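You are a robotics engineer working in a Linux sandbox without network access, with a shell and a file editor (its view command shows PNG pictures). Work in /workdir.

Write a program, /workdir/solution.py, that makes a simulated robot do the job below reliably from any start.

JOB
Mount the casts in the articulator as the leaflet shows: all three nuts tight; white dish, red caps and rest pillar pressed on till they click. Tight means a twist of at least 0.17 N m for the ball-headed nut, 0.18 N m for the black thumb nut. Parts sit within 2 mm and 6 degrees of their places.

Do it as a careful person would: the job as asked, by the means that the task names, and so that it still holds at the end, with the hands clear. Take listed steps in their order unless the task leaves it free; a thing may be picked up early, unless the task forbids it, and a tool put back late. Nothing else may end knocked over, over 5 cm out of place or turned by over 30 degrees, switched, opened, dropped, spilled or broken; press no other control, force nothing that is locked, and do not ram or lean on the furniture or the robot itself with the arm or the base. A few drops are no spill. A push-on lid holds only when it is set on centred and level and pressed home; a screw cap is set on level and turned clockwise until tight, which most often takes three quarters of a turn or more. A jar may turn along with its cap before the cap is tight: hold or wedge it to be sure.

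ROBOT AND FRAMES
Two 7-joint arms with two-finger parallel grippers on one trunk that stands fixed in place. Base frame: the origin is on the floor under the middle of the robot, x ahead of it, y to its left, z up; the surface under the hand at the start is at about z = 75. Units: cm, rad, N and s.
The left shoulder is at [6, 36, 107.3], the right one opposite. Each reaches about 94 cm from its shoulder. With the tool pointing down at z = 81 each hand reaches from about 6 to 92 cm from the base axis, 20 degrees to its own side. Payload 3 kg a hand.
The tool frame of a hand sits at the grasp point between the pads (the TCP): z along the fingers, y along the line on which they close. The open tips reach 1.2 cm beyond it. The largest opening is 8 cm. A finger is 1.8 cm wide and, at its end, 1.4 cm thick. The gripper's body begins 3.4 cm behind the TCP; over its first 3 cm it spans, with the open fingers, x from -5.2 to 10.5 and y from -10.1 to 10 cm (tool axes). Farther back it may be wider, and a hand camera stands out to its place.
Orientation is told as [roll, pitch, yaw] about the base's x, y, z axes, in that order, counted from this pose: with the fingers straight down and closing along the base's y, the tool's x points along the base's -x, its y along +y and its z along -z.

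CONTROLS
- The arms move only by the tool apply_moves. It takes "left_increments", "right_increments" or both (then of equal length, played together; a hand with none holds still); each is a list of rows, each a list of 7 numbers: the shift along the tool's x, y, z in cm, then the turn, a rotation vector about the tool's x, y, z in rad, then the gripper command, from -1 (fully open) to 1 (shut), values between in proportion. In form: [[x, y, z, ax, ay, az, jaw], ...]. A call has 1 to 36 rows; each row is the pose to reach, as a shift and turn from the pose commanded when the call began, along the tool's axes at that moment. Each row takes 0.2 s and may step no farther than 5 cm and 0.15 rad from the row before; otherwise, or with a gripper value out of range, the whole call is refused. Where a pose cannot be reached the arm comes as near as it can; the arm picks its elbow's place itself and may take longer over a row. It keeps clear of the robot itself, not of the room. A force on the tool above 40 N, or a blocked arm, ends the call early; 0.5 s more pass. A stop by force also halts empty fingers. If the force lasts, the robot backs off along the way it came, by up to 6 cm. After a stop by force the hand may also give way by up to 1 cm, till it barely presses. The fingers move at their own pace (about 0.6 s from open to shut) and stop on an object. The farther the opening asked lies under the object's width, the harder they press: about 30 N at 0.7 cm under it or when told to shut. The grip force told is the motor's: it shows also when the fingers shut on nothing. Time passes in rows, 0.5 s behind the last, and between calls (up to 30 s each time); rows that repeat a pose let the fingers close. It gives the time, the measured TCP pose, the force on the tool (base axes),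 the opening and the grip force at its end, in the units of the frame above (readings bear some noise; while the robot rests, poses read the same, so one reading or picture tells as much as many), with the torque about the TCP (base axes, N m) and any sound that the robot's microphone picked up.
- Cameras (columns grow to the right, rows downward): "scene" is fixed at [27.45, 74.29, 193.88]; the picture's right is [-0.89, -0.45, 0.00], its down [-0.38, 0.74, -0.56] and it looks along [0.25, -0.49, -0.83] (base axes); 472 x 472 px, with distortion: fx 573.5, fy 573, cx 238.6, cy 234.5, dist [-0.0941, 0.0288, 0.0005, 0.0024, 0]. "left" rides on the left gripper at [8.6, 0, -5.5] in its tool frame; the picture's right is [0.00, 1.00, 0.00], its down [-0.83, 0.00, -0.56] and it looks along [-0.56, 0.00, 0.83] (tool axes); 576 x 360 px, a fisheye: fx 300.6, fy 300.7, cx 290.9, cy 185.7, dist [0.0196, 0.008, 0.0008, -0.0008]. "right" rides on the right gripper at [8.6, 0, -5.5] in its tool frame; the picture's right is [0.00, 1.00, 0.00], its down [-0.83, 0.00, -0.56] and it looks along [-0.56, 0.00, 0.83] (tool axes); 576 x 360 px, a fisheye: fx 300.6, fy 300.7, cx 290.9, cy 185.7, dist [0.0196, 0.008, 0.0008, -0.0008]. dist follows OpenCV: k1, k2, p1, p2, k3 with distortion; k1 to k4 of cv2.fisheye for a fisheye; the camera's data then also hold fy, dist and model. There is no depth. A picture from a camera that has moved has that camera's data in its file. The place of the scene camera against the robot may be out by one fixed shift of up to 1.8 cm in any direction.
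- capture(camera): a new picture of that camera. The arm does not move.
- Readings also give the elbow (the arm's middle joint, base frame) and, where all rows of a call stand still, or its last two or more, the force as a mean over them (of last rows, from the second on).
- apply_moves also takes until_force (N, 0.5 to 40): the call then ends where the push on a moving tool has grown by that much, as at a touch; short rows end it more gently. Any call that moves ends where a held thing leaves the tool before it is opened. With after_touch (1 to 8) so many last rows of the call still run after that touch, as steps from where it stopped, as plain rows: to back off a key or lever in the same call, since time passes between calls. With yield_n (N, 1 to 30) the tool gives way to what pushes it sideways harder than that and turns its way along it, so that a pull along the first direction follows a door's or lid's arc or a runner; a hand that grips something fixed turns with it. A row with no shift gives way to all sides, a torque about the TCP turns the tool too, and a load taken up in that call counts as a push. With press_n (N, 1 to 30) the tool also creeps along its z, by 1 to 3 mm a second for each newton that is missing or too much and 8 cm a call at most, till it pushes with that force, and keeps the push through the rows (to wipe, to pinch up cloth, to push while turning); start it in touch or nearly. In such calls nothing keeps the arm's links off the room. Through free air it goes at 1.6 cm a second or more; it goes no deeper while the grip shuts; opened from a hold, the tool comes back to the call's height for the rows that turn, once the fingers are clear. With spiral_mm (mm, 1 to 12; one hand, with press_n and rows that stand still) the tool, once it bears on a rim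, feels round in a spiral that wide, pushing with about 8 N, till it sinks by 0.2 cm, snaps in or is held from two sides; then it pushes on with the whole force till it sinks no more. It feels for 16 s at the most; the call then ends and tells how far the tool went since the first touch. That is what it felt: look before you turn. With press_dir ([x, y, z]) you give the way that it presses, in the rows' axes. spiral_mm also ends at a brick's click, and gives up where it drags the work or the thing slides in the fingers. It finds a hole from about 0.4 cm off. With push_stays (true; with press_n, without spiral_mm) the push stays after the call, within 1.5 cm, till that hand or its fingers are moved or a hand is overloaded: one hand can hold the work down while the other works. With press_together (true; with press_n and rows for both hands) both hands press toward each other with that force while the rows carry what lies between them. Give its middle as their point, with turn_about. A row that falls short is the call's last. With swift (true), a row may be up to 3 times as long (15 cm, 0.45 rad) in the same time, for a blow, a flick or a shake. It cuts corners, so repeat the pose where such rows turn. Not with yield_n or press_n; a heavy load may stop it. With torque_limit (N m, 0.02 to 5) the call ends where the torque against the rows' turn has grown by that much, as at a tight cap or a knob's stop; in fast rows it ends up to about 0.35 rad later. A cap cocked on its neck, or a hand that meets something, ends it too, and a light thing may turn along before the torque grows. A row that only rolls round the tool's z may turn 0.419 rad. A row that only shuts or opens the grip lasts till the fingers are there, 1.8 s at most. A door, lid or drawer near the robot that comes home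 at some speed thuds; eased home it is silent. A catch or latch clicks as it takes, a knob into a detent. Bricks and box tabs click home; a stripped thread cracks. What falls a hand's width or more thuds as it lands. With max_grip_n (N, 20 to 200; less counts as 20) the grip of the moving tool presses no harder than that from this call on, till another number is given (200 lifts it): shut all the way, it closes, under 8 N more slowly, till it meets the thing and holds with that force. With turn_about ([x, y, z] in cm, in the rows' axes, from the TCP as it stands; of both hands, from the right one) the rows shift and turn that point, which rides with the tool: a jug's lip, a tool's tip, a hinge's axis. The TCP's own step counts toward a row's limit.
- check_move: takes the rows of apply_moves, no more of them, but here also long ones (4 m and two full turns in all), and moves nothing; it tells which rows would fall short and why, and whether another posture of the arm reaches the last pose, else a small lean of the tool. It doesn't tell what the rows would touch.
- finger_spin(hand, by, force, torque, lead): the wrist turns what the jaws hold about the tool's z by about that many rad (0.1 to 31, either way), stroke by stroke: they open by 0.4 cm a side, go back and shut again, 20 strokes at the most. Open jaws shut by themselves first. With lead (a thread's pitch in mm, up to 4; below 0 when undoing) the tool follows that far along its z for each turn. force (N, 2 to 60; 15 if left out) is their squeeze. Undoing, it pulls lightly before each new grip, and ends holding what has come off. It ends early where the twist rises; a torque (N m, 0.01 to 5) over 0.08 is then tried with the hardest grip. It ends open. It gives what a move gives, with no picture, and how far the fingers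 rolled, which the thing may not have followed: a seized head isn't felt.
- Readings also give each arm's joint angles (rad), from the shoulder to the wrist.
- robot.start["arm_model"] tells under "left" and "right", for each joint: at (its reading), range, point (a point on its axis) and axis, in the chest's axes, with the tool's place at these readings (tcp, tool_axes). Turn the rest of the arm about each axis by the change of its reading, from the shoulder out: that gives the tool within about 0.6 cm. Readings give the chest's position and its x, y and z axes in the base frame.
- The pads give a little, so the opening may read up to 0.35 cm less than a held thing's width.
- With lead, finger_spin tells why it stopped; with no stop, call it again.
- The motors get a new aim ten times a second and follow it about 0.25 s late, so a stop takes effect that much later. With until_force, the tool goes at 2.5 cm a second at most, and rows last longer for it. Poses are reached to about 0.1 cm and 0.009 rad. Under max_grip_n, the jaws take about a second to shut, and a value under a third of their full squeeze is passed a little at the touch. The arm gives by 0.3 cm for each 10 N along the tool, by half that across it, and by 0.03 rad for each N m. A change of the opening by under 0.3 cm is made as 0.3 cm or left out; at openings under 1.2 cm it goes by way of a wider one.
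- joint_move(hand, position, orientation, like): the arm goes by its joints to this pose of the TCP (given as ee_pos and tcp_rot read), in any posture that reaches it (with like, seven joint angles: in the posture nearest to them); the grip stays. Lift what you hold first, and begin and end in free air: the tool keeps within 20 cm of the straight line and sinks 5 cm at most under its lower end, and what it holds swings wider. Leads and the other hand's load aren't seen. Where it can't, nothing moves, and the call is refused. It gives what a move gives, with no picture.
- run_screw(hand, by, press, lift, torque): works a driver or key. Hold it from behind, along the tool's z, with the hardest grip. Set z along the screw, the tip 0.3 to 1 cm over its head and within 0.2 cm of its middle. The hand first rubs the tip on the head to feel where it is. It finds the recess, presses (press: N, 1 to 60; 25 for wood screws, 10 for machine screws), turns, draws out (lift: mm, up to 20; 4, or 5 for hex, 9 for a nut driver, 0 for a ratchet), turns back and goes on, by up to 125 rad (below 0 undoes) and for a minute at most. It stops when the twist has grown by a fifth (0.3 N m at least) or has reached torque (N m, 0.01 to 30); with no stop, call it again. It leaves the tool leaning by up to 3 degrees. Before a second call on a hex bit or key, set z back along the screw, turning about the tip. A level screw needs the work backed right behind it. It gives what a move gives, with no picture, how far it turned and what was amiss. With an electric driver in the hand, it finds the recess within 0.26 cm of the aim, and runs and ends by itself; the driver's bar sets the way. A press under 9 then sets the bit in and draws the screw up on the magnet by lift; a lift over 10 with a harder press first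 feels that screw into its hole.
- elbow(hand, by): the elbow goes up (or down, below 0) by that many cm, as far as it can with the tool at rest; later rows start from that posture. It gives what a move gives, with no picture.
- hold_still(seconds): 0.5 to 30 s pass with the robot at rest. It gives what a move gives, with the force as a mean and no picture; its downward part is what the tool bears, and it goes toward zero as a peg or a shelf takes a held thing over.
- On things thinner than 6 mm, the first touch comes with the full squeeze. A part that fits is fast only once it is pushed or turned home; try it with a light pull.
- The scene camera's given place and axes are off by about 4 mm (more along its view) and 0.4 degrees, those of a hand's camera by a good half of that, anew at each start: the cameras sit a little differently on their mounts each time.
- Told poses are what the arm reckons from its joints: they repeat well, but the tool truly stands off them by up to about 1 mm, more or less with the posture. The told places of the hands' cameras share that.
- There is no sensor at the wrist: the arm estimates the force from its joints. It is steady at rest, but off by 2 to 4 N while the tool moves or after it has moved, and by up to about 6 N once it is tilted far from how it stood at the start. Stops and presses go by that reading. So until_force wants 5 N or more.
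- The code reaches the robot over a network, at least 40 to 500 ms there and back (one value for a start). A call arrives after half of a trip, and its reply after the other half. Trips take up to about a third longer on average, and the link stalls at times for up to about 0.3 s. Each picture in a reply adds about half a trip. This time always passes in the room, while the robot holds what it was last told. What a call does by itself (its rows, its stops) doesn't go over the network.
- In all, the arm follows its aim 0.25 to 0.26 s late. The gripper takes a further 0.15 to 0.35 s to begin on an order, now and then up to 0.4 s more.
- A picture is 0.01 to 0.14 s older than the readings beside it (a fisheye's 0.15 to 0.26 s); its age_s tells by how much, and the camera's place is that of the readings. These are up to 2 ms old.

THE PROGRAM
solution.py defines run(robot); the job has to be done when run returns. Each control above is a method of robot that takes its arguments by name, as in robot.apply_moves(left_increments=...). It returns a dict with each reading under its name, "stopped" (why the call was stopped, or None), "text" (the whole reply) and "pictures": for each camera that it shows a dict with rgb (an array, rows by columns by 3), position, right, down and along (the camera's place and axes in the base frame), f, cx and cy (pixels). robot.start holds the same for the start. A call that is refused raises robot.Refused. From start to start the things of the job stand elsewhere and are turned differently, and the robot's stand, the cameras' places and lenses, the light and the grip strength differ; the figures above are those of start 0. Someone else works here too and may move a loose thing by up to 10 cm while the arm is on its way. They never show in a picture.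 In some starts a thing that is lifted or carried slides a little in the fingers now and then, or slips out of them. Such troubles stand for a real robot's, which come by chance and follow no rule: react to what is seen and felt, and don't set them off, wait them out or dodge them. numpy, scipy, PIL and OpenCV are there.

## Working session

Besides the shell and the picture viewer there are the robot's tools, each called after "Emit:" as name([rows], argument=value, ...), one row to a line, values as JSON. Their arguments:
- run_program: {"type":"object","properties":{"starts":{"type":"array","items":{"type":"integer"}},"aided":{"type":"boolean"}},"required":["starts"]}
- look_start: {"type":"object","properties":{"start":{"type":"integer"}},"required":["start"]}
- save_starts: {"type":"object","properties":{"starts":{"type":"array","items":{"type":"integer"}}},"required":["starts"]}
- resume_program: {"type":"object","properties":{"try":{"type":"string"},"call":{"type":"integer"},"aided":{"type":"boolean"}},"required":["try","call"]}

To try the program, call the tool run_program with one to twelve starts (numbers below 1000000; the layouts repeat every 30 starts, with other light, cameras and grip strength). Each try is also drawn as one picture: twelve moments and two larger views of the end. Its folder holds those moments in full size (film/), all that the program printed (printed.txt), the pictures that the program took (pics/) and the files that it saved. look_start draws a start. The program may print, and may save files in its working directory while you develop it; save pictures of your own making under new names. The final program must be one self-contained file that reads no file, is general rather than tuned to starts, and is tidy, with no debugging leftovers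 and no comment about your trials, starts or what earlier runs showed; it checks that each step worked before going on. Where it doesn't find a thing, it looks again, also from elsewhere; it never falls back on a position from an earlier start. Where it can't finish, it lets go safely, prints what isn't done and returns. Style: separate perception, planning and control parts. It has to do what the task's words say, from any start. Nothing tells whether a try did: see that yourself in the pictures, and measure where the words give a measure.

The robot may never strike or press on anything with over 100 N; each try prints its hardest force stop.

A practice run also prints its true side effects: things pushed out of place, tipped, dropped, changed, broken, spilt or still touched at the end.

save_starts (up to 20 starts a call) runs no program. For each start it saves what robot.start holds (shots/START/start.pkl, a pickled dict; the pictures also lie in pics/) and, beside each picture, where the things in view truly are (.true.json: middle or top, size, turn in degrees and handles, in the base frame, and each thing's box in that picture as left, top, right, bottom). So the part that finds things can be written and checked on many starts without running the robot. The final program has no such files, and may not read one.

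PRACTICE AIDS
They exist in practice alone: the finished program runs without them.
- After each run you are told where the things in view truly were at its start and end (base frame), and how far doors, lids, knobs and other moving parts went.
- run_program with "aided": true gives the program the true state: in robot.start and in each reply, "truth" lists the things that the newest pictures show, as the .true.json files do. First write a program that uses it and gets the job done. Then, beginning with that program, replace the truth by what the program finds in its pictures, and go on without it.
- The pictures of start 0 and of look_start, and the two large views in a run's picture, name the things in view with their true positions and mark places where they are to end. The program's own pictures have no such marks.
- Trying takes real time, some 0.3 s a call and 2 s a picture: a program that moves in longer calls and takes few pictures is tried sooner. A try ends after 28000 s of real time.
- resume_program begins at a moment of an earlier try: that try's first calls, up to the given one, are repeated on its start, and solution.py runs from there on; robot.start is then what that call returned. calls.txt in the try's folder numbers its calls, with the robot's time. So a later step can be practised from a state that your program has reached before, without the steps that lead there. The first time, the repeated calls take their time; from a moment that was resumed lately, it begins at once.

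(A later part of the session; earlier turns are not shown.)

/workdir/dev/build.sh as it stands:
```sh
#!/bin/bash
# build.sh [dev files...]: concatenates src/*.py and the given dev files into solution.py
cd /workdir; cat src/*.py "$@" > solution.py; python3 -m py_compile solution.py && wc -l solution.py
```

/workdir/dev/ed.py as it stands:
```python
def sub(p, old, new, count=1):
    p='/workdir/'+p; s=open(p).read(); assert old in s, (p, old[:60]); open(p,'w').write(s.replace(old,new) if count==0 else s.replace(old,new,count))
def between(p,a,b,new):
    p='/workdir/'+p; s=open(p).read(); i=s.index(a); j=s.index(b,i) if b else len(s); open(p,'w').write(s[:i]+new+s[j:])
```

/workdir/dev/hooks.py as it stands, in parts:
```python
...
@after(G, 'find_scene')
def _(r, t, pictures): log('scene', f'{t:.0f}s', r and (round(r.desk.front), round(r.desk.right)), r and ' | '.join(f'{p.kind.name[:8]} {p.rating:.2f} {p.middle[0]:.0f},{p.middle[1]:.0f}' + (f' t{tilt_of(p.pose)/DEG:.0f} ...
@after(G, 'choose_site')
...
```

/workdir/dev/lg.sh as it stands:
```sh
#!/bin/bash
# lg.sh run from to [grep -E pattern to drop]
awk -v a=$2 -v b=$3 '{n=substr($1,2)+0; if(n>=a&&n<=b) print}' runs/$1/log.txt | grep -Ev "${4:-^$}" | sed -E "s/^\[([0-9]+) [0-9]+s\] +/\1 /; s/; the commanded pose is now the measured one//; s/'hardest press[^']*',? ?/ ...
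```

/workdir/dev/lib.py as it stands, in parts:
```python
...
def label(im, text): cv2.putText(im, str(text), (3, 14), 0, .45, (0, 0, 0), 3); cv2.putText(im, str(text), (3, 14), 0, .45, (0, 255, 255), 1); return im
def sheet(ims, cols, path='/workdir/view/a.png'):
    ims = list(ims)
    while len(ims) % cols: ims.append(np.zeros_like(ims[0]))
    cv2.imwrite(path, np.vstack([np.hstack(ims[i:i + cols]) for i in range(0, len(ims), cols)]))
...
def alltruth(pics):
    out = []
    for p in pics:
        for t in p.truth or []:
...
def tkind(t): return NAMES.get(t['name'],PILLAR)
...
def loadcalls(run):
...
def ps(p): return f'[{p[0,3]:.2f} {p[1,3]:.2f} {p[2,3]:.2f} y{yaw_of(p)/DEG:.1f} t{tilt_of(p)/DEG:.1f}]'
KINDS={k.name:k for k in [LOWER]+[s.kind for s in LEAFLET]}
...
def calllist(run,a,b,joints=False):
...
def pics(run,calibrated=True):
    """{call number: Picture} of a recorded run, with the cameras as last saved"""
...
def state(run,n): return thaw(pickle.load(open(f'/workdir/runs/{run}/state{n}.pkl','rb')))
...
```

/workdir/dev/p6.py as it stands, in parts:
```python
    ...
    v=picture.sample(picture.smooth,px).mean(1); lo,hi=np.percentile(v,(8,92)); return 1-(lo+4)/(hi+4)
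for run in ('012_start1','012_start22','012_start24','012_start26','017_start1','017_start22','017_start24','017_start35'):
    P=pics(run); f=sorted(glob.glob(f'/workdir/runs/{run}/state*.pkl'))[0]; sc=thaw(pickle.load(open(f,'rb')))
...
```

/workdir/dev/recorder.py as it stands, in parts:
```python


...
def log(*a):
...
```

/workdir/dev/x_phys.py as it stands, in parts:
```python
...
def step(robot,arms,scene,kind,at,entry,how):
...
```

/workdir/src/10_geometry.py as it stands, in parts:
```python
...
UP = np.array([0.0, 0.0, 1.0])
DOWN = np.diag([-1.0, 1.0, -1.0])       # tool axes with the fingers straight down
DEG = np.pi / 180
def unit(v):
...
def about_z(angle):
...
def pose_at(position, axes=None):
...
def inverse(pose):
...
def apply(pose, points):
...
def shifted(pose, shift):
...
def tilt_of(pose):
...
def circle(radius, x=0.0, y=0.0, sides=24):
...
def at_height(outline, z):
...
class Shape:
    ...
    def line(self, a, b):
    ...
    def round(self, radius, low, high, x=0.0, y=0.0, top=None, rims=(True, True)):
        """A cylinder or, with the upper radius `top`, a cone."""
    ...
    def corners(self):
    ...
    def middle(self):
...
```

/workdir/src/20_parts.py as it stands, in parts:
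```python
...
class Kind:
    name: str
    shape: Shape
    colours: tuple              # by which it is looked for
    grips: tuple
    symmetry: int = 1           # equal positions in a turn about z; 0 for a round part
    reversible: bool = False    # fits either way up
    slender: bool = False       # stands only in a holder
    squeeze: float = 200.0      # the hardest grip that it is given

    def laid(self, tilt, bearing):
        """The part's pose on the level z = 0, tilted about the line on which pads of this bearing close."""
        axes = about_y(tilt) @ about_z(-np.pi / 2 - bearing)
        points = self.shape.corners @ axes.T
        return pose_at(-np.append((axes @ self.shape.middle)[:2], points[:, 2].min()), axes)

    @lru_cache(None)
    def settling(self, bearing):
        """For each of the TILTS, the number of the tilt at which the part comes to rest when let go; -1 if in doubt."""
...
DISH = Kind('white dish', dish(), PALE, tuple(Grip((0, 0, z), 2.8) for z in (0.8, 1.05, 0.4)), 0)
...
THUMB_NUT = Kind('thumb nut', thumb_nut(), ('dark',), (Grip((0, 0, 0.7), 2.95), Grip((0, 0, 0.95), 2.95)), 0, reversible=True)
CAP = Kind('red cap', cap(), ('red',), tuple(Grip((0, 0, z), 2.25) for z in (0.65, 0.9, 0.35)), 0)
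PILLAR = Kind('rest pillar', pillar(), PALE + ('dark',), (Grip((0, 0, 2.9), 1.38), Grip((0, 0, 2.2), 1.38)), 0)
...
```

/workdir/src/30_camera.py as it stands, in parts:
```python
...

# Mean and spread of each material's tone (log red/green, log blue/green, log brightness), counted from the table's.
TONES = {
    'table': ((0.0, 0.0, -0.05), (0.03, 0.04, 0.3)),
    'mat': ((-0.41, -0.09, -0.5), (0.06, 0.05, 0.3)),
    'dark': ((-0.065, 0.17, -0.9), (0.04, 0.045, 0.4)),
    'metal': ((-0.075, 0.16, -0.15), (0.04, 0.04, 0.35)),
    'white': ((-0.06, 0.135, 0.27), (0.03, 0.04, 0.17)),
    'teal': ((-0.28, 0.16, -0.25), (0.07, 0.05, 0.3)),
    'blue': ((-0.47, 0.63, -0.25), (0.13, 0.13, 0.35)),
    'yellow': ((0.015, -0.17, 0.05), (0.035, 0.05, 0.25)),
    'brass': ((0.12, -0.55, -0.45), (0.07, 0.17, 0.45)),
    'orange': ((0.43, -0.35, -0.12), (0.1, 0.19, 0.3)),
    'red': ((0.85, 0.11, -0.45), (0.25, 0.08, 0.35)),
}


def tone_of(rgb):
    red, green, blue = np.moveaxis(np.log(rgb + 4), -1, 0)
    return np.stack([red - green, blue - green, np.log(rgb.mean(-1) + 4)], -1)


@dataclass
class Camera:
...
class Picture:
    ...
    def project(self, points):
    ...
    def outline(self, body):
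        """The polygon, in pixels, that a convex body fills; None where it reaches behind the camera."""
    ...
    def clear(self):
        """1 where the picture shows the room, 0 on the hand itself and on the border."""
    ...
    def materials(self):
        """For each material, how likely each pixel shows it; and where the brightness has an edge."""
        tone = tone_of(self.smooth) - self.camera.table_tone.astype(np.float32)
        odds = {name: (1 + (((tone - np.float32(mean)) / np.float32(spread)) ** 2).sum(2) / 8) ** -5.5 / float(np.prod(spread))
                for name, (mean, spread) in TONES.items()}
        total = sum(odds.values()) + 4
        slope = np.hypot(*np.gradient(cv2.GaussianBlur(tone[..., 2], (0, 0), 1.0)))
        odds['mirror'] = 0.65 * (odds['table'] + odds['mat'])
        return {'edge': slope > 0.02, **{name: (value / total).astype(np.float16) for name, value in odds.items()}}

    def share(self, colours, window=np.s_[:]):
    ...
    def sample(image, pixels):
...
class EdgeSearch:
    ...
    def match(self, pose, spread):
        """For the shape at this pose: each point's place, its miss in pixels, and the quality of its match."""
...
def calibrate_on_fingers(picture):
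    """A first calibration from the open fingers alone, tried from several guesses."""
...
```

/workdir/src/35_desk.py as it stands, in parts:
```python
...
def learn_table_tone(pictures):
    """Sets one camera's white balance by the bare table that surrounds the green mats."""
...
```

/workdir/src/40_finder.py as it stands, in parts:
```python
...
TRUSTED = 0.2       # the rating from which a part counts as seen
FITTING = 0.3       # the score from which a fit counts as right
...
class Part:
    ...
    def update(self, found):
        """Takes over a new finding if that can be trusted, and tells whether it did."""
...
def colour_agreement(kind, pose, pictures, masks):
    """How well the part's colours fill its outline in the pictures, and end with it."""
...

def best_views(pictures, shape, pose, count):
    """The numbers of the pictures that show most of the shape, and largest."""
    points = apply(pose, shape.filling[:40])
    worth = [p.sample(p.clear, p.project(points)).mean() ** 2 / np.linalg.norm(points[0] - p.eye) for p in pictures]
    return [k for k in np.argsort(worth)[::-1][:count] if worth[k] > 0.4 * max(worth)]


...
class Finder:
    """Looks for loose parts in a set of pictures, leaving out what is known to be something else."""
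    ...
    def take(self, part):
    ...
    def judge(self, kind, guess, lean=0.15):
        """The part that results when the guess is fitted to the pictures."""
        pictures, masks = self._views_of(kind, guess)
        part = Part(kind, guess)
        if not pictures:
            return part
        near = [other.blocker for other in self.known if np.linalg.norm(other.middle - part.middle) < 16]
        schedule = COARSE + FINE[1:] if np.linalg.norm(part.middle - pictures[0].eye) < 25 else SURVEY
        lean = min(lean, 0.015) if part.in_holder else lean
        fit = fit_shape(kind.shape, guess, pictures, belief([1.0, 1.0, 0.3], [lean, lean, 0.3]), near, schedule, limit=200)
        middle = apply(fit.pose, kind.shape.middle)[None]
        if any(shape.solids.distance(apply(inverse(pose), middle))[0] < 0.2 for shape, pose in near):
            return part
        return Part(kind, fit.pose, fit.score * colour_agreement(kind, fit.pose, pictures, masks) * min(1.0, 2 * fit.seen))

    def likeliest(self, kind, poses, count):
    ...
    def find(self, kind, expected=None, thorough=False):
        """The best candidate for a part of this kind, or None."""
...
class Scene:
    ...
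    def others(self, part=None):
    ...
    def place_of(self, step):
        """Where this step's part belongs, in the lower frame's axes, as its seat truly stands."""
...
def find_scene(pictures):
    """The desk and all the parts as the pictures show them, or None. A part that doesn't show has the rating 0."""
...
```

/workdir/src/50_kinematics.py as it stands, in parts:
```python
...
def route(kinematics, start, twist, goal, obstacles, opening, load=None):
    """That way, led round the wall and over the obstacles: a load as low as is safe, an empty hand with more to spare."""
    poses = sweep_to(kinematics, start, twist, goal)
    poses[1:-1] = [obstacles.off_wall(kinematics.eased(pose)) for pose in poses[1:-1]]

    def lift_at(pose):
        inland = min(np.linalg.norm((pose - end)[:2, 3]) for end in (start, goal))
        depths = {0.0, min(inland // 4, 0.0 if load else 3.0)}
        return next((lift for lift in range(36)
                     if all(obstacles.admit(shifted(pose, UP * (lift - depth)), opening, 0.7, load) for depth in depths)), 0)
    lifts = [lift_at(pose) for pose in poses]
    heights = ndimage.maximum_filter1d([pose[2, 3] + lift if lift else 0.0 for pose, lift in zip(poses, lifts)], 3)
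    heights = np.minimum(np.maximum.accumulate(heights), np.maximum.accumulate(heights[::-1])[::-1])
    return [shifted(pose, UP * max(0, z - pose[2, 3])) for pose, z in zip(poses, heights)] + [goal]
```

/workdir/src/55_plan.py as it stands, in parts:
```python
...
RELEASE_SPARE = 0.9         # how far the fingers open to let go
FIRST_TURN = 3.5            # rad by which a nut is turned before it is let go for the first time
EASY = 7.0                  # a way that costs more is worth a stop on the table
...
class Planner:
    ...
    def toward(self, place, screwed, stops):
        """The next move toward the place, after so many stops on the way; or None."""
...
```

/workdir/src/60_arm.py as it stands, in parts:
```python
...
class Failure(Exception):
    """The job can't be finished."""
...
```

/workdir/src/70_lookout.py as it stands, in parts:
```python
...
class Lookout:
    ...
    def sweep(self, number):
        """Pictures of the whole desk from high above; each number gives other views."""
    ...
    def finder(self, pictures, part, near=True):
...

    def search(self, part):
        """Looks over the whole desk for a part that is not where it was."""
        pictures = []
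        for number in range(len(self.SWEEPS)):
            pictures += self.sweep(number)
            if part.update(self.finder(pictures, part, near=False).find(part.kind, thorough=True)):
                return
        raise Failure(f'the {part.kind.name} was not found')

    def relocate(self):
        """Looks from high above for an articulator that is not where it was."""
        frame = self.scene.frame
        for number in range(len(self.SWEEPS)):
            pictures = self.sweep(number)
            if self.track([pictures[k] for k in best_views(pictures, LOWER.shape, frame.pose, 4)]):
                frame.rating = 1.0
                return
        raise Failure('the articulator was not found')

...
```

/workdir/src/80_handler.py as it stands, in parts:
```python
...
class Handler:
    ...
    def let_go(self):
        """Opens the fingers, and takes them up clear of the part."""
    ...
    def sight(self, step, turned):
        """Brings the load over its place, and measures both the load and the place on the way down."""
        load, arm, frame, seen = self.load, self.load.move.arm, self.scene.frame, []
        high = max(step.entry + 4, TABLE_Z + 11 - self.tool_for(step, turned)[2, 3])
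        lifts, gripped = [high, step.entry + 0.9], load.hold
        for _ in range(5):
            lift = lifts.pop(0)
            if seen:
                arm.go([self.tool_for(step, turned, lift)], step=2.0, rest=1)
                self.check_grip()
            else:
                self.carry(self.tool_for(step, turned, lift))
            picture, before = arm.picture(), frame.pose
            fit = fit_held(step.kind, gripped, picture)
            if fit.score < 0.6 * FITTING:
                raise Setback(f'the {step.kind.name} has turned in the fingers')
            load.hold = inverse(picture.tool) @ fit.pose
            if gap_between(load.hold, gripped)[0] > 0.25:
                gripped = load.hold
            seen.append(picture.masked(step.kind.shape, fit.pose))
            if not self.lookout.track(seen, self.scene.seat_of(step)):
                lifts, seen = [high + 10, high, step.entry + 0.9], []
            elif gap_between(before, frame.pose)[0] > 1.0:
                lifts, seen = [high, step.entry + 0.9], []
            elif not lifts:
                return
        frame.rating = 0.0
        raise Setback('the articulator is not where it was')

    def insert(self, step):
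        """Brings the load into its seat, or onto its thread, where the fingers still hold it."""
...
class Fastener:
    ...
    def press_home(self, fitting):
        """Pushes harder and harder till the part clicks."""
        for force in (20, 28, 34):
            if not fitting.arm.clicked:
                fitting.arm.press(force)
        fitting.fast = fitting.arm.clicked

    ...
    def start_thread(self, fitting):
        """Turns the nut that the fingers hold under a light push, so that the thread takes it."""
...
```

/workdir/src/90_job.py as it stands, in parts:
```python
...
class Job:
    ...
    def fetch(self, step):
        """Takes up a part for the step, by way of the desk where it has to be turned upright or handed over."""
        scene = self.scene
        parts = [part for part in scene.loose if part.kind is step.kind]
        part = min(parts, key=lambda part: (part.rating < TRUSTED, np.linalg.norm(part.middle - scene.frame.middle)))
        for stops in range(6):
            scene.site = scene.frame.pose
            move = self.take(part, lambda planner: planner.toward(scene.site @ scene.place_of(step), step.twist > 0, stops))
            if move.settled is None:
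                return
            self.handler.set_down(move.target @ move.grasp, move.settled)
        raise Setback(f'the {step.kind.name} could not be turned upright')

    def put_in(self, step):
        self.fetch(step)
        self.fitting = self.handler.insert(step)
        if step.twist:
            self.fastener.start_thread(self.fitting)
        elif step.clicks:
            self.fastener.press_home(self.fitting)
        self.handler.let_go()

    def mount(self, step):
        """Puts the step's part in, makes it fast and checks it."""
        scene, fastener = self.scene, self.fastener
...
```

```bash
cd /workdir; W=200 dev/lg.sh 017_start1 496 590 'frame|seat|hover|joint_move'; echo;  W=200 dev/lg.sh 017_start22 301 308; grep -a -h -B2 -A1 "HEARD" runs/017_start2*/log.txt | grep -a -E "press|lower" | cut -c1-140
```

```text
496 mounted 0.65 n106 g-0.7 [4.59 5.54 12.26 y-75 t1.9] meant [4.61 5.57 12.33 y-75 t0] [([4.55,5.6,13],166,0)]
496 == 16 rest pillar t 1271.1
496 plan none 0.1s
496 plan 0.4s right stop [40.65 -30.06 76.53 y0 t90]->[40.65 -30.06 76.53 y0 t90] open 3.18 at [0,0.85,2.55] lean 27.09 22.5 yaw 42.33 90.0
500 find rest pillar 1.0s 0.45 [27.95 -33.33 75.74 y141.7 t90] mid [26.75,-34.85,75.74] 0.25 []
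500 plan none 0.1s
500 plan 0.1s right stop [40.65 -30.06 76.53 y0 t90]->[40.65 -30.06 76.53 y0 t90] open 2.58 at [0,0.85,1.85] lean 22.5 22.5 yaw 51.61 90.0
503 !! SETBACK Setback('the right arm stopped on its way (it fell short)')
503 plan none 0.2s
503 plan 0.1s right stop [40.65 -30.06 76.53 y0 t90]->[40.65 -30.06 76.53 y0 t90] open 2.58 at [0,0.85,1.85] lean 22.5 22.5 yaw 51.61 90.0
507 find rest pillar 1.0s 0.46 [27.93 -33.34 75.73 y141.7 t90] mid [26.73,-34.87,75.73] 0.02 []
507 plan none 0.1s
507 plan 0.1s right stop [40.65 -30.06 76.53 y0 t90]->[40.65 -30.06 76.53 y0 t90] open 2.58 at [0,0.85,1.85] lean 22.54 22.5 yaw 51.96 90.0
509 recheck 0.47 [26.74,-34.87,75.73] [27.94 -33.35 75.73 y-38.4 t90]
512 lower False [-0.03,-0.04,-0.02] [-0,0,-0.1]  [1.1,2.5,1.3]
514 picked 1.35 33.7 hold-plan [-0.03,0,-0.06] [-0.1,-0.4,-0]
518 STOP row 3: the held thing left the tool [33.26 -33.41 79.48 y68.4 t156.9]
518 !! SETBACK Setback('the right arm stopped on its way (row 3: the held thing left the tool)')
520 plan 0.2s right direct open 3.18 at [0,0.08,3.19] lean 15 14.96 yaw -0 8.4
530 find rest pillar 1.0s 0.58 [28.05 -34.49 76.34 y-86 t86.3] mid [29.97,-34.27,76.47] 3.6 []
534 find rest pillar 1.0s 0.58 [28.05 -34.49 76.37 y-86.3 t86.9] mid [29.97,-34.27,76.48] 0.01 []
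534 plan none 0.1s
534 plan 0.1s right stop [40.65 -32.25 75.89 y-180 t7.5]->[40.65 -32.00 75.80 y-180 t0] open 3.18 at [0,1,3.2] lean 41.88 37.5 yaw 6.34 90.0
536 recheck 0.54 [29.98,-34.28,76.48] [28.05 -34.50 76.38 y96.4 t87.1]
539 lower False [0.03,-0,-0.04] [0.3,0.2,0.1]  [0,3.4,0.7]
541 picked 1.38 33.6 hold-plan [0.03,-0,-0.01] [0.2,-0.2,0.3]
543 lower True [0.05,-0.04,0.86] [0,-0,-0.1] [18.64 -14.78 0.94 y-98.8 t7.3] [0.9,2,2.2]
545 plan 0.2s right direct open 3.18 at [0,0,3.2] lean 0 0.06 yaw 60 8.41
549 find rest pillar 0.9s 0.37 [40.70 -32.32 75.80 y-172.4 t0] mid [40.7,-32.32,77.74] 0.32 []
549 plan 0.1s right direct open 3.18 at [0,0,3.2] lean 0.04 0.06 yaw -7.38 8.41
551 recheck 0.34 [40.7,-32.33,77.74] [40.70 -32.33 75.80 y-179.7 t0.1]
554 lower False [-0.02,-0.02,0.02] [0.2,-0,-0]  [0.8,0.9,1.7]
556 picked 1.38 34.1 hold-plan [-0.02,-0.01,0.02] [0.2,-0,-0.1]
558 held 0.89 g0.3 [0.05,-0,0.01] [-0.4,0.2,0] [] [58,-10.88,93.94]
560 held 0.77 g0.4 [0.06,-0.01,0.01] [-0.3,0.1,0] [] [58.1,-10.86,90.93]
563 lower False [0.18,0.03,0.2] [0.1,-0,0] [-0.01 5.77 12.12 y-75 t0.1] [1.7,1.1,5]
564 press 20 [] None [0.03 5.93 11.90 y-75.1 t0.6] 90.08 [1.5,0.2,19.4] [-0.15,0.06,0.11] []
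565 HEARD snap
565 press 28 [] None [0.08 6.12 11.75 y-75.1 t0.9] 89.93 [4.7,-0.2,27.4] [-0.28,0.11,0.19] ['heard: snap']
569 mounted 0.77 n117 g0.2 [-0.00 5.53 12.37 y-75 t0.2] meant [0.00 5.59 12.32 y-75 t0] []
569 == 17 plumb t 1386.7
586 == finished t 1412.6
586 end None

301 frame 0.64 seen 0.78 [0.03,0.04,0.04] [0.1,-0,-0] [54.12 3.25 75.04 y-91.4 t0]
301 mounted 0.61 n288 g-0 [0.04 0.12 6.49 y0 t1.1] meant [-0.05 0.23 6.53 y0 t0] [([0.06,-0.22,8.66],-91,0)]
301 == 10 orange plate t 861.3
301 plan 0.0s right direct open 7 at [0,0,1.35] lean 0.01 0.04 yaw 71.04 -1.37
305 find orange plate 0.7s 0.35 [50.21 20.08 75.80 y-16.3 t0] mid [50.21,20.08,77.23] 0.15 [([50.2,20,77.2],-15,0)]
305 plan 0.0s right direct open 7 at [0,0,1.35] lean 0.03 0.04 yaw 163.74 -1.37
307 !! SETBACK Setback('the orange plate has moved')
307 plan 0.0s right direct open 7 at [0,0,1.35] lean 0.03 0.04 yaw 73.74 -1.37
[59 176s]   lower True [-0.0, 0.03, 0.85] [0.1, 0.0, 0.2] [-0.03 -6.21 2.05 y165.2 t0.2] [0.8, 2.6, 0.8]
[60 191s]   press 10 ['spiral_mm'] stopped in row 3 (right hand): it sank and bears again, or is held from two sides; the commanded pose is 
[61 195s]   press 20 [] None [0.43 -6.54 1.62 y164.3 t0.8] 78.06 [-3.7, -2.5, 19.4] [-0.19, 0.38, 0.13] ['heard: snap']
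[440 2017s]   lower False [0.03, 0.01, 0.07] [0.1, 0.3, -0.1] [-4.64 5.57 12.00 y-15.1 t0.3] [2.8, -0.8, 4.2]
[441 2028s]   press 20 [] None [-4.68 5.76 11.71 y-15.2 t0.1] 88.27 [2.1, -1.8, 19.4] [-0.13, 0.07, 0.31] ['heard: snap']
[463 2108s]   lower True [0.06, -0.01, 0.32] [-0.1, 0.2, 0.2] [4.61 5.62 12.25 y-104.8 t0.2] [-0.2, 0.0, 1.4]
[464 2119s]   press 20 [] None [4.61 5.88 11.81 y-105.1 t0.6] 88.22 [-0.2, -4.2, 19.7] [-0.08, -0.08, 0.32] ['heard: snap']
[516 2276s]   lower False [0.13, -0.03, 0.23] [0.1, -0.3, -0.1] [0.01 5.71 12.15 y-0.1 t0.3] [5.0, -0.9, 3.2]
[517 2286s]   press 20 [] None [-0.05 5.91 11.89 y-0.1 t0.6] 90.13 [4.0, -4.0, 19.4] [-0.03, 0.2, 0.42] []
[518 2296s]   press 28 [] None [-0.04 6.13 11.69 y-0.2 t0.9] 89.93 [5.0, -7.0, 28.2] [-0.09, 0.18, 0.4] ['heard: snap']
[58 182s]   lower True [-0.01, -0.04, 0.54] [0.0, -0.0, -0.2] [0.04 -6.21 1.74 y29.8 t0.1] [0.5, 0.3, 0.3]
[59 186s]   press 20 [] None [0.03 -6.19 1.57 y29.9 t0.2] 77.98 [-5.5, 6.7, 21.9] [0.01, 0.09, 0.07] ['heard: snap']
[442 2298s]   lower False [-0.0, 0.01, 0.09] [-0.1, 0.2, 0.3] [-4.63 5.60 12.02 y-14.7 t0.2] [1.2, 1.6, 3.4]
[443 2314s]   press 20 [] None [-4.67 5.85 11.73 y-14.8 t0.3] 88.12 [1.1, -1.3, 20.8] [-0.45, 0.03, 0.14] ['heard: snap']
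[530 2649s]   lower False [0.07, -0.02, 0.27] [-0.0, 0.0, -0.2] [4.61 5.70 12.20 y-15.2 t0.1] [1.4, -1.5, 5.0]
[531 2664s]   press 20 [] None [4.76 5.91 11.80 y-15.2 t0.4] 88.18 [1.1, -7.9, 19.4] [0.03, 0.03, 0.26] ['heard: snap']
[583 2845s]   lower False [0.11, -0.07, 0.22] [-0.2, -0.4, -0.2] [0.07 5.76 12.14 y-165.2 t0.5] [1.3, 0.7, 5.1]
[584 2857s]   press 20 [] None [0.02 5.95 11.83 y-165.2 t0.6] 90.01 [0.3, -2.6, 19.6] [-0.12, -0.11, 0.16] []
[585 2869s]   press 28 [] None [0.02 6.11 11.71 y-165.3 t0.8] 89.89 [3.5, -3.6, 27.6] [-0.11, -0.06, 0.16] ['heard: snap']
```

```bash
cd /workdir/dev; cat >> lib.py <<'E'
def inspections(run):
    """(kind, pose, [pictures]) for every recheck in a run's log, refitted"""
    import re
    P=pics(run); out=[]; kind=None
    for l in open(f'/workdir/runs/{run}/log.txt'):
        m=re.match(r'\[(\d+) \d+s\] +find (.*?) [\d.]+s ([\d.]+) \[(\S+) (\S+) (\S+) y(\S+) t(\S+)\] mid (\[.*?\])',l)
        if m: kind=KINDS[m[2]]; last=m
        m=re.match(r'\[(\d+) \d+s\] +recheck ([\d.]+) (\[.*?\]) \[(\S+) (\S+) (\S+) y(\S+) t(\S+)\]',l) or re.match(r'\[(\d+) \d+s\] !! SETBACK.*has moved',l)
        if m:
            k=int(m[1]); g=[float(v) for v in (m.groups()[3:] if m.lastindex>1 else last.groups()[3:8])]
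            if g[4]<4: out.append((kind,pose_at(g[:3],about_z(g[3]*DEG)),[P[j] for j in sorted(P) if j<=k][-3:]))
    return out
E
cat > p7.py <<'E'
from lib import *
D={}
for run in ('012_start1','012_start22','012_start24','012_start26','017_start1','017_start22','017_start24','017_start35'):
    for kind,pose,pp in inspections(run):
        sh=kind.shape; paints=sorted(set(sh.paints))
        for p in pp:
            eye=apply(inverse(pose),p.eye); lab=np.zeros(p.clear.shape,np.uint8)
            for k in np.argsort([-abs(b[:,2].mean()-eye[2]) for b in sh.bodies]):
                poly=p.outline(apply(pose,sh.bodies[k]))
                if poly is not None: cv2.fillConvexPoly(lab,poly,1+paints.index(sh.paints[k]))
            t=tone_of(p.smooth)-p.camera.table_tone
            for k,paint in enumerate(paints):
                m=(cv2.erode(np.uint8(lab==k+1),np.ones((5,5)))>0)&(p.clear>0)
                if paint and m.sum()>20:
                    v=t[m]; D.setdefault((kind.name,paint),[]).append((v[np.random.randint(len(v),size=300)],p.share(paint)[m].mean()))
pickle.dump(D,open('/tmp/tones.pkl','wb'))
ims=[]
for (n,paint),L in sorted(D.items()):
    s=[x[1] for x in L]; print(n,paint,len(L),np.percentile(s,(0,20,50,100)).round(2)); v=np.vstack([x[0] for x in L])
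    im=np.full((260,400,3),255,np.uint8)
    for j,c in((0,(0,0,220)),(1,(220,0,0))):
        for x,y in zip(v[:,2],v[:,j]): cv2.circle(im,(int(320+110*x),int(140-65*y)),0,c,-1)
    for x in(-2,-1,0): cv2.line(im,(320+110*x,0),(320+110*x,260),(170,)*3)
    for y in(-1,0,1): cv2.line(im,(0,140-65*y),(400,140-65*y),(170,)*3)
    ims.append(label(im,n+' '+paint[0]))
sheet(ims,4)
E
python3 p7.py
```

```text
ball-headed nut ('brass',) 69 [0.58 0.71 0.79 0.92]
blue cast ('teal',) 9 [0.87 0.9  0.92 0.97]
blue cast ('white', 'metal') 9 [0.4  0.48 0.7  0.92]
blue plate ('blue',) 21 [0.49 0.73 0.86 0.94]
brace ('dark',) 24 [0.76 0.79 0.82 0.88]
orange plate ('orange',) 24 [0.13 0.37 0.47 0.86]
pin ('dark',) 24 [0.47 0.51 0.62 0.83]
post ('white', 'metal') 48 [0.36 0.48 0.7  0.83]
red cap ('red',) 27 [0.43 0.51 0.61 0.76]
rest pillar ('dark',) 9 [0.5  0.68 0.74 0.94]
rest pillar ('white', 'metal', 'mirror') 9 [0.15 0.38 0.48 0.64]
thumb nut ('dark',) 30 [0.54 0.64 0.75 0.86]
upper frame ('white', 'metal') 9 [0.72 0.74 0.77 0.88]
wax bite ('red',) 21 [0.57 0.72 0.85 0.94]
white dish ('white', 'metal') 21 [0.43 0.61 0.75 0.92]
yellow cast ('yellow',) 30 [0.31 0.42 0.61 0.91]
```

View /workdir/view/a.png

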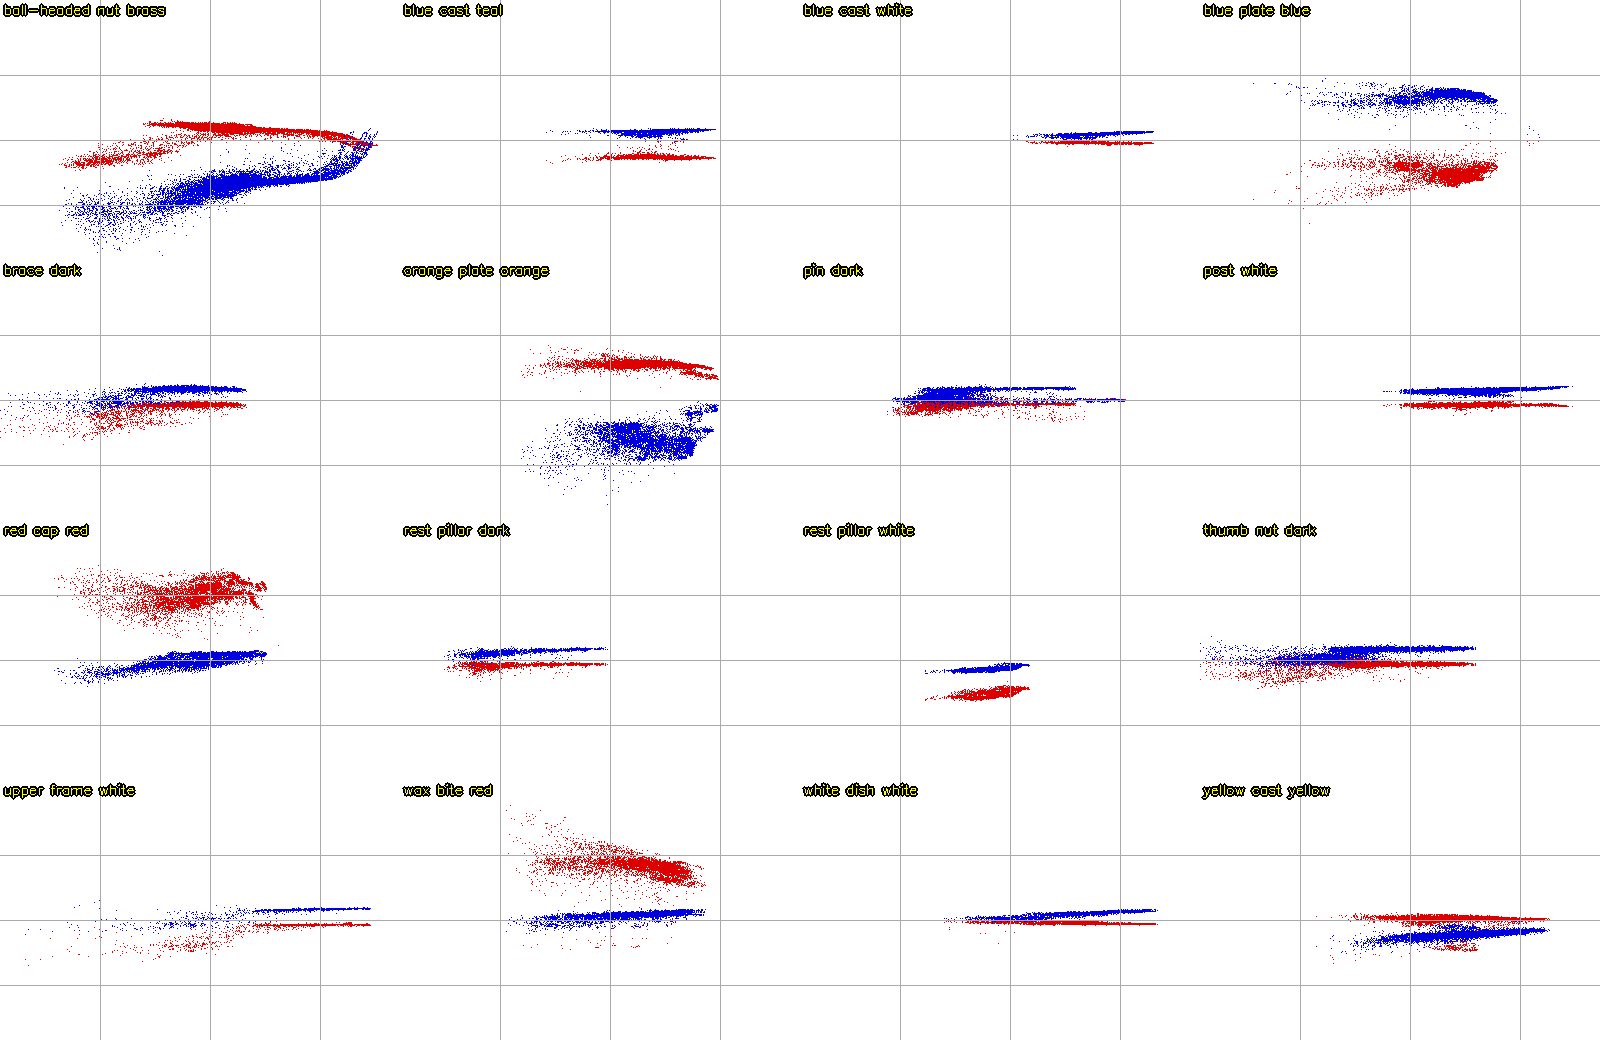

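```bash
cd /workdir/dev; cat > p8.py <<'E'
from lib import *
D={}
for run in sys.argv[1:]:
    for kind,pose,pp in inspections(run):
        for p in pp: D.setdefault(kind.name,[]).append(colour_agreement(kind,pose,[p],[p.clear]))
print(' | '.join(f'{n[:8]} '+' '.join(f'{v:.2f}'[1:] for v in np.percentile(s,(0,20,50))) for n,s in sorted(D.items())))
E
R="012_start1 012_start22 012_start24 012_start26 017_start1 017_start22 017_start24 017_start35"; python3 p8.py $R
cat > /tmp/e.py <<'E'
import sys; sys.path.insert(0,'/workdir/dev')
from ed import *
C='src/30_camera.py'
between(C,"# Mean and spread of each","def tone_of",'''# Mean and spread of each material's tone (log red/green, log blue/green, log brightness), counted from the table's.
# A second line gives its tone in the hand's shade.
TONES = (
    ('table', (0.0, 0.0, -0.05), (0.03, 0.04, 0.3)),
    ('mat', (-0.41, -0.09, -0.5), (0.06, 0.05, 0.3)),
    ('dark', (-0.065, 0.17, -0.9), (0.04, 0.045, 0.4)),
    ('dark', (-0.09, 0.04, -1.75), (0.06, 0.07, 0.35)),
    ('metal', (-0.075, 0.16, -0.15), (0.04, 0.04, 0.35)),
    ('white', (-0.06, 0.135, 0.27), (0.03, 0.04, 0.17)),
    ('teal', (-0.28, 0.16, -0.25), (0.07, 0.05, 0.3)),
    ('blue', (-0.47, 0.63, -0.25), (0.13, 0.13, 0.35)),
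    ('yellow', (0.015, -0.17, 0.05), (0.035, 0.05, 0.25)),
    ('yellow', (0.03, -0.27, -0.65), (0.035, 0.05, 0.3)),
    ('brass', (0.12, -0.55, -0.45), (0.07, 0.17, 0.45)),
    ('orange', (0.43, -0.35, -0.12), (0.1, 0.19, 0.3)),
    ('orange', (0.55, -0.62, -0.75), (0.08, 0.18, 0.35)),
    ('red', (0.85, 0.11, -0.45), (0.25, 0.08, 0.35)),
    ('red', (1.0, -0.04, -1.25), (0.22, 0.12, 0.45)),
)


''')
sub(C,"""        odds = {name: (1 + (((tone - np.float32(mean)) / np.float32(spread)) ** 2).sum(2) / 8) ** -5.5 / float(np.prod(spread))
                for name, (mean, spread) in TONES.items()}
""","""        odds = {}
        for name, mean, spread in TONES:
            unlikeness = (((tone - np.float32(mean)) / np.float32(spread)) ** 2).sum(2)
            odds[name] = odds.get(name, 0) + (1 + unlikeness / 8) ** -5.5 / float(np.prod(spread))
""")
E
python3 /tmp/e.py;  python3 p8.py $R
```

```text
ball-hea .57 .67 .77 | blue cas .46 .53 .72 | blue pla .47 .70 .84 | brace .73 .75 .80 | orange p .13 .37 .47 | pin .39 .45 .56 | post .35 .45 .67 | red cap .41 .48 .59 | rest pil .40 .46 .58 | thumb nu .51 .60 .70 | upper fr .70 .72 .76 | wax bite .55 .70 .81 | white di .41 .59 .72 | yellow c .31 .41 .60
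ball-hea .56 .67 .75 | blue cas .45 .53 .72 | blue pla .47 .70 .84 | brace .76 .81 .85 | orange p .87 .89 .91 | pin .45 .68 .80 | post .34 .45 .67 | red cap .78 .83 .88 | rest pil .56 .65 .70 | thumb nu .50 .61 .70 | upper fr .70 .73 .76 | wax bite .85 .87 .89 | white di .40 .58 .72 | yellow c .88 .90 .91
```

```bash
cd /workdir/dev; R="012_start1 012_start22 012_start24 012_start26 017_start1 017_start22 017_start24 017_start35"
cat > /tmp/e.py <<'E'
import sys; sys.path.insert(0,'/workdir/dev')
from ed import *
sub('src/30_camera.py',"""    ('teal',""","""    ('white', (-0.04, 0.085, -0.65), (0.025, 0.035, 0.28)),
    ('teal',""")
E
python3 /tmp/e.py;  python3 p8.py $R
cat > p9.py <<'E'
from lib import *
import time
for run in sys.argv[1:]:
    P=pics(run,False); P=[P[k] for k in sorted(P)[:12]]
    for n in('left','right'):
        Q=[p for p in P if p.hand==n]; learn_table_tone(Q); calibrate_on_fingers(Q[-1])
    s=find_scene(P); T=alltruth(P); out=[]
    for p in s.others():
        near=[t for t in T if tkind(t) is p.kind and np.linalg.norm(np.subtract(t['centre'],p.middle)[:2])<1]
        out.append(f"{p.kind.name[:5]} {p.rating:.2f}"+('' if near else f'?{p.middle[0]:.0f},{p.middle[1]:.0f}')+(f't{tilt_of(p.pose)/DEG:.0f}' if near and abs(near[0]['tilt']-tilt_of(p.pose)/DEG)>12 else ''))
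    print(run,round(s.desk.front),round(s.desk.right),round(s.desk.left),len(s.desk.mats),ps(s.desk.leaflet),' '.join(out),flush=True)
E
(python3 p9.py 017_start1 017_start22 012_start26 > /tmp/a.txt & python3 p9.py 017_start24 017_start35; wait; cat /tmp/a.txt); grep -a -h "] scene" ../runs/017*/log.txt ../runs/012_start26/log.txt | sed -E 's/ -?[0-9]+,-?[0-9]+//g; s/ \|//g'
```

```text
ball-hea .56 .67 .75 | blue cas .40 .45 .52 | blue pla .47 .70 .84 | brace .70 .76 .82 | orange p .87 .89 .91 | pin .44 .65 .75 | post .44 .61 .70 | red cap .78 .83 .88 | rest pil .55 .65 .69 | thumb nu .46 .60 .68 | upper fr .70 .73 .75 | wax bite .85 .87 .89 | white di .57 .72 .81 | yellow c .88 .90 .91
017_start24 24 -65 57 2 [68.10 -7.00 75.00 y1.0 t0.0] lower 0.41 upper 0.61 blue  0.41 yello 0.75 orang 0.74 blue  0.67 wax b 0.57 post 0.48 post 0.49 brace 0.35 pin 0.40 thumb 0.46 ball- 0.52 ball- 0.45 white 0.59t180 rest  0.54?48,-50 red c 0.73?65,-41 red c 0.66
017_start35 29 -59 63 2 [72.90 5.60 75.00 y2.0 t0.0] lower 0.42 upper 0.60 blue  0.47 yello 0.71 orang 0.71 blue  0.73 wax b 0.56 post 0.55 post 0.51 brace 0.27 pin 0.44 thumb 0.47 ball- 0.61 ball- 0.57 white 0.57 rest  0.47?42,-37 red c 0.71?57,-22 red c 0.66t15
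017_start1 24 -75 48 2 [68.10 -11.80 75.00 y-3.0 t0.0] lower 0.39 upper 0.53 blue  0.49 yello 0.73 orang 0.72 blue  0.62 wax b 0.55 post 0.50 post 0.43 brace 0.37 pin 0.45 thumb 0.62 ball- 0.56 ball- 0.45 white 0.59 rest  0.39?27,-35 red c 0.70 red c 0.67?31,-31
017_start22 29 -60 63 2 [70.80 0.20 75.00 y3.0 t0.0] lower 0.36 upper 0.53 blue  0.45 yello 0.65 orang 0.71 blue  0.69 wax b 0.49 post 0.46 post 0.43 brace 0.26 pin 0.36 thumb 0.64 ball- 0.53 ball- 0.49 white 0.59 rest  0.42?66,-34 red c 0.68 red c 0.68?73,-45
012_start26 34 -55 68 2 [76.20 4.40 75.00 y0.0 t0.0] lower 0.34 upper 0.66 blue  0.33 yello 0.68 orang 0.69 blue  0.64 wax b 0.48 post 0.48 post 0.47 brace 0.35 pin 0.47 thumb 0.49 ball- 0.56 ball- 0.45 white 0.56t172 rest  0.47?64,-31 red c 0.75 red c 0.70?38,-15
[27 88s] scene 38s (24, -75) lower fr 0.42 upper fr 0.53 blue cas 0.56 yellow c 0.68 orange p 0.71 blue pla 0.62 wax bite 0.53 post 0.50 post 0.43 brace 0.36 t11 pin 0.41 thumb nu 0.59 ball-hea 0.60 ball-hea 0.47 white di 0.57 rest pil 0.29 t85 red cap 0.58 red cap 0.55
[27 84s] scene 37s (29, -60) lower fr 0.42 upper fr 0.54 blue cas 0.49 t9 yellow c 0.62 orange p 0.71 blue pla 0.69 wax bite 0.48 t8 post 0.46 post 0.43 brace 0.25 pin 0.36 thumb nu 0.64 t22 ball-hea 0.58 ball-hea 0.55 white di 0.56 t8 rest pil 0.38 t111 red cap 0.62 red cap 0.58
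[27 92s] scene 37s (24, -65) lower fr 0.48 upper fr 0.62 t9 blue cas 0.52 t11 yellow c 0.71 orange p 0.72 blue pla 0.67 wax bite 0.54 post 0.48 post 0.48 brace 0.36 t10 pin 0.38 thumb nu 0.53 ball-hea 0.54 ball-hea 0.47 white di 0.56 rest pil 0.47 t90 red cap 0.64 red cap 0.55
[27 83s] scene 38s (29, -60) lower fr 0.49 upper fr 0.60 t7 blue cas 0.49 yellow c 0.67 orange p 0.69 blue pla 0.73 wax bite 0.55 post 0.54 post 0.51 brace 0.28 pin 0.43 thumb nu 0.48 ball-hea 0.63 ball-hea 0.60 white di 0.56 rest pil 0.24 t90 red cap 0.62 red cap 0.61 t15
[27 73s] scene 30s (34, -55) lower fr 0.40 upper fr 0.66 blue cas 0.34 t9 yellow c 0.65 orange p 0.62 blue pla 0.65 wax bite 0.47 post 0.47 post 0.46 brace 0.35 pin 0.45 thumb nu 0.53 ball-hea 0.59 ball-hea 0.49 white di 0.56 t172 rest pil 0.46 t90 red cap 0.60 red cap 0.50 t25
```

```bash
cd /workdir/dev; cat > /tmp/e.py <<'E'
import sys; sys.path.insert(0,'/workdir/dev')
from ed import *
sub('src/30_camera.py',"""    ('white', (-0.04, 0.085, -0.65), (0.025, 0.035, 0.28)),
""","")
P='src/20_parts.py'
sub(P,"""    squeeze: float = 200.0      # the hardest grip that it is given
""","""    squeeze: float = 200.0      # the hardest grip that it is given
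    plain_top: float = 0.0      # radius of an even top face, where only that tells it from its hollow underside
""")
sub(P,"for z in (0.65, 0.9, 0.35)), 0)","for z in (0.65, 0.9, 0.35)), 0, plain_top=0.75)")
F='src/40_finder.py'
sub(F,"def best_views(","""def shows_underside(kind, pose, pictures):
    \"\"\"Whether the part's top, which should look even, has the deep shade of its hollow underside.\"\"\"
    disc = np.vstack([circle(kind.plain_top * k / 3, sides=8 * k) for k in (1, 2, 3)])
    points, evenness = apply(pose, at_height(disc, kind.shape.corners[:, 2].max())), []
    for picture in pictures:
        pixels = picture.project(points)
        if unit(picture.eye - points[0]) @ pose[:3, 2] > 0.4 and picture.sample(picture.clear, pixels).min() > 0.99:
            dim, bright = np.percentile(picture.sample(picture.smooth, pixels).mean(1), (8, 92)) + 4
            evenness.append(dim / bright)
    return bool(evenness) and np.mean(evenness) < 0.47


def best_views(""")
sub(F,"""        return Part(kind, fit.pose, fit.score * colour_agreement(kind, fit.pose, pictures, masks) * min(1.0, 2 * fit.seen))
""","""        upside_down = fit.pose[2, 2] < -0.7 and not kind.reversible
        odds = 0.3 if shows_underside(kind, fit.pose, pictures) else 0.85 if upside_down else 1.0
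        rating = odds * fit.score * colour_agreement(kind, fit.pose, pictures, masks) * min(1.0, 2 * fit.seen)
        return Part(kind, fit.pose, rating)
""")
K='src/50_kinematics.py'
sub(K,"depths = {0.0, min(inland // 4, 0.0 if load else 3.0)}","depths = {0.0, min(inland // 1.5 * 0.75, 1.5 if load else 3.0)}")
sub(K,'''"""That way, led round the wall and over the obstacles: a load as low as is safe, an empty hand with more to spare."""''','''"""That way, led round the wall and over the obstacles; a load is carried lower than an empty hand."""''')
L='src/70_lookout.py'
between(L,"    def search(self, part):","    def relocate",'''    def search(self, part):
        """Looks over the whole desk for a part that is not where it was. A doubtful find is left to the close look."""
        pictures = []
        for number in range(len(self.SWEEPS)):
            pictures += self.sweep(number)
            found = self.finder(pictures, part, near=False).find(part.kind, thorough=True)
            if part.update(found):
                return
        if found is None or found.rating < 0.3 * TRUSTED:
            raise Failure(f'the {part.kind.name} was not found')
        part.pose = found.pose

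''')
H='src/80_handler.py'
sub(H,"if fit.score < 0.6 * FITTING:","if fit.score < 0.6 * FITTING or shows_underside(step.kind, fit.pose, [picture]):")
sub(H,"for force in (20, 28, 34):","for force in (20, 27, 30):")
J='src/90_job.py'
sub(J,"""            move = self.take(part, lambda planner: planner.toward(scene.site @ scene.place_of(step), step.twist > 0, stops))
""","""            place = shifted(scene.site @ scene.place_of(step), -PRESS_GIVE * step.clicks * UP)
            move = self.take(part, lambda planner: planner.toward(place, step.twist > 0, stops))
""")
sub(J,"""        if step.twist:
            self.fastener.start_thread(self.fitting)
        elif step.clicks:
            self.fastener.press_home(self.fitting)
        self.handler.let_go()
""","""        try:
            if step.twist:
                self.fastener.start_thread(self.fitting)
            elif step.clicks:
                self.fastener.press_home(self.fitting)
        finally:
            self.handler.let_go()
""")
sub('src/55_plan.py',"FIRST_TURN =","PRESS_GIVE = 0.25           # how far a part may slide up between the pads while it is pressed home\nFIRST_TURN =")
E
python3 /tmp/e.py; cat > p4.py <<'E'
from lib import *
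for run,n,cases in (('017_start35',14,(((417,419),[70.1,-16.34,75]),((432,434),[48.8,-15.45,75.8]))),('017_start24',15,(((449,451),[64.88,-41.15,75]),))):
    P=pics(run); sc=state(run,n)
    for ks,pl in cases:
        F=Finder([P[k] for k in ks],sc.desk,[],np.array(pl)); r=F.find(CAP,pose_at(pl)); print(ks,round(r.rating,2),ps(r.pose),round(F.judge(CAP,pose_at(pl)).rating,2))
P=pics('017_start35'); print([shows_underside(CAP,P[k].tool@pose_at([-.2,0,1.65],DOWN),[P[k]]) for k in(443,445)])
P=pics('017_start24'); print([shows_underside(CAP,P[k].tool@pose_at([0,0,1.3],DOWN),[P[k]]) for k in(460,462,525,527)])
for run in ('012_start1','012_start22','012_start24','012_start26','017_start1','017_start22','017_start24','017_start35'):
    sc=state(run,0)
    for kind,pose,pp in inspections(run):
        if kind is DISH:
            F=Finder(pp[:2],sc.desk,[],pose[:3,3]); print(run,[round(F.judge(DISH,g).rating,2) for g in(pose,pose@pose_at([0,0,1.4],DOWN))],end=' ')
E
python3 p4.py; python3 - <<'E'
from lib import *
calllist('017_start1',499,503,True); calllist('017_start1',508,509,True)
st,calls=loadcalls('017_start1'); print([l for l in calls[502][3]['text'].split('\n') if not l.startswith(('left','chest','truth'))][-5:])
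E
```

```text
(417, 419) 0.39 [70.10 -16.35 76.40 y-130.8 t180.0] 0.13
(432, 434) 0.7 [57.57 -22.33 75.80 y-89.5 t0.0] 0.15
(449, 451) 0.68 [64.88 -41.15 75.05 y-98.7 t0.1] 0.69
[np.True_, np.True_]
[np.False_, np.False_, np.True_, np.True_]
012_start1 [np.float64(0.53), np.float64(0.43)] 012_start22 [np.float64(0.42), np.float64(0.32)] 012_start24 [np.float64(0.49), np.float64(0.4)] 017_start1 [np.float64(0.42), np.float64(0.3)] 017_start22 [np.float64(0.37), np.float64(0.29)] 017_start24 [np.float64(0.37), np.float64(0.29)] 017_start35 [np.float64(0.65), np.float64(0.5)] 499 r 5 t1278 [30.0, -33.3, 81.4] [0, 30, 30] [-0.1, 0.0, 0.3, 2.9, -0.2, 0.8, -0.1] [15, -35, 139] 
501 r 6 t1281 [27.5, -34.5, 79.2] [0, 23, 50] [-0.1, -0.0, 0.2, 3.0, -0.6, 0.5, -0.2] [14, -35, 139] 
502 r 2 t1282 [27.5, -34.6, 79.1] [0, 23, 50] [-0.1, 0.0, 0.2, 3.0, -0.6, 0.5, -0.2] [14, -35, 139] 
503 r 2 t1283 [27.4, -34.6, 79.0] [0, 23, 50] [-0.1, 0.0, 0.2, 3.0, -0.6, 0.5, -0.2] [14, -35, 139] 
508 r 4 t1292 [26.8, -34.8, 79.0] [0, 22, 52] [-1.1, -0.6, 1.9, 3.0, 1.0, 0.6, -1.2] [5, -15, 132] 
['right_finger_force: 0.0', 'right_joint angles: [-0.105, 0.007, 0.22, 3.032, -0.627, 0.485, -0.152]', 'right_elbow: [14.4, -35.08, 138.8]', 'right hand out of reach, approached as far as the arm can: row 1 (row 1: joint 4 at its end (1 is at the shoulder); short by 0.7 cm and 0.017 rad)', "right joints allow a turn about the tool's z of: [2.094, -3.491]"]
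```

```bash
cd /workdir; sed -i 's/plain_top=0.75/plain_top=0.66/' src/20_parts.py; cd dev; python3 p4.py | head -5; cd ..; dev/build.sh dev/recorder.py dev/hooks.py
```

```text
(417, 419) 0.39 [70.10 -16.35 76.40 y-130.8 t180.0] 0.13
(432, 434) 0.7 [57.57 -22.33 75.80 y-89.5 t0.0] 0.15
(449, 451) 0.68 [64.88 -41.15 75.05 y-98.7 t0.1] 0.69
[np.True_, np.True_]
[np.False_, np.False_, np.False_, np.False_]
2723 solution.py
```

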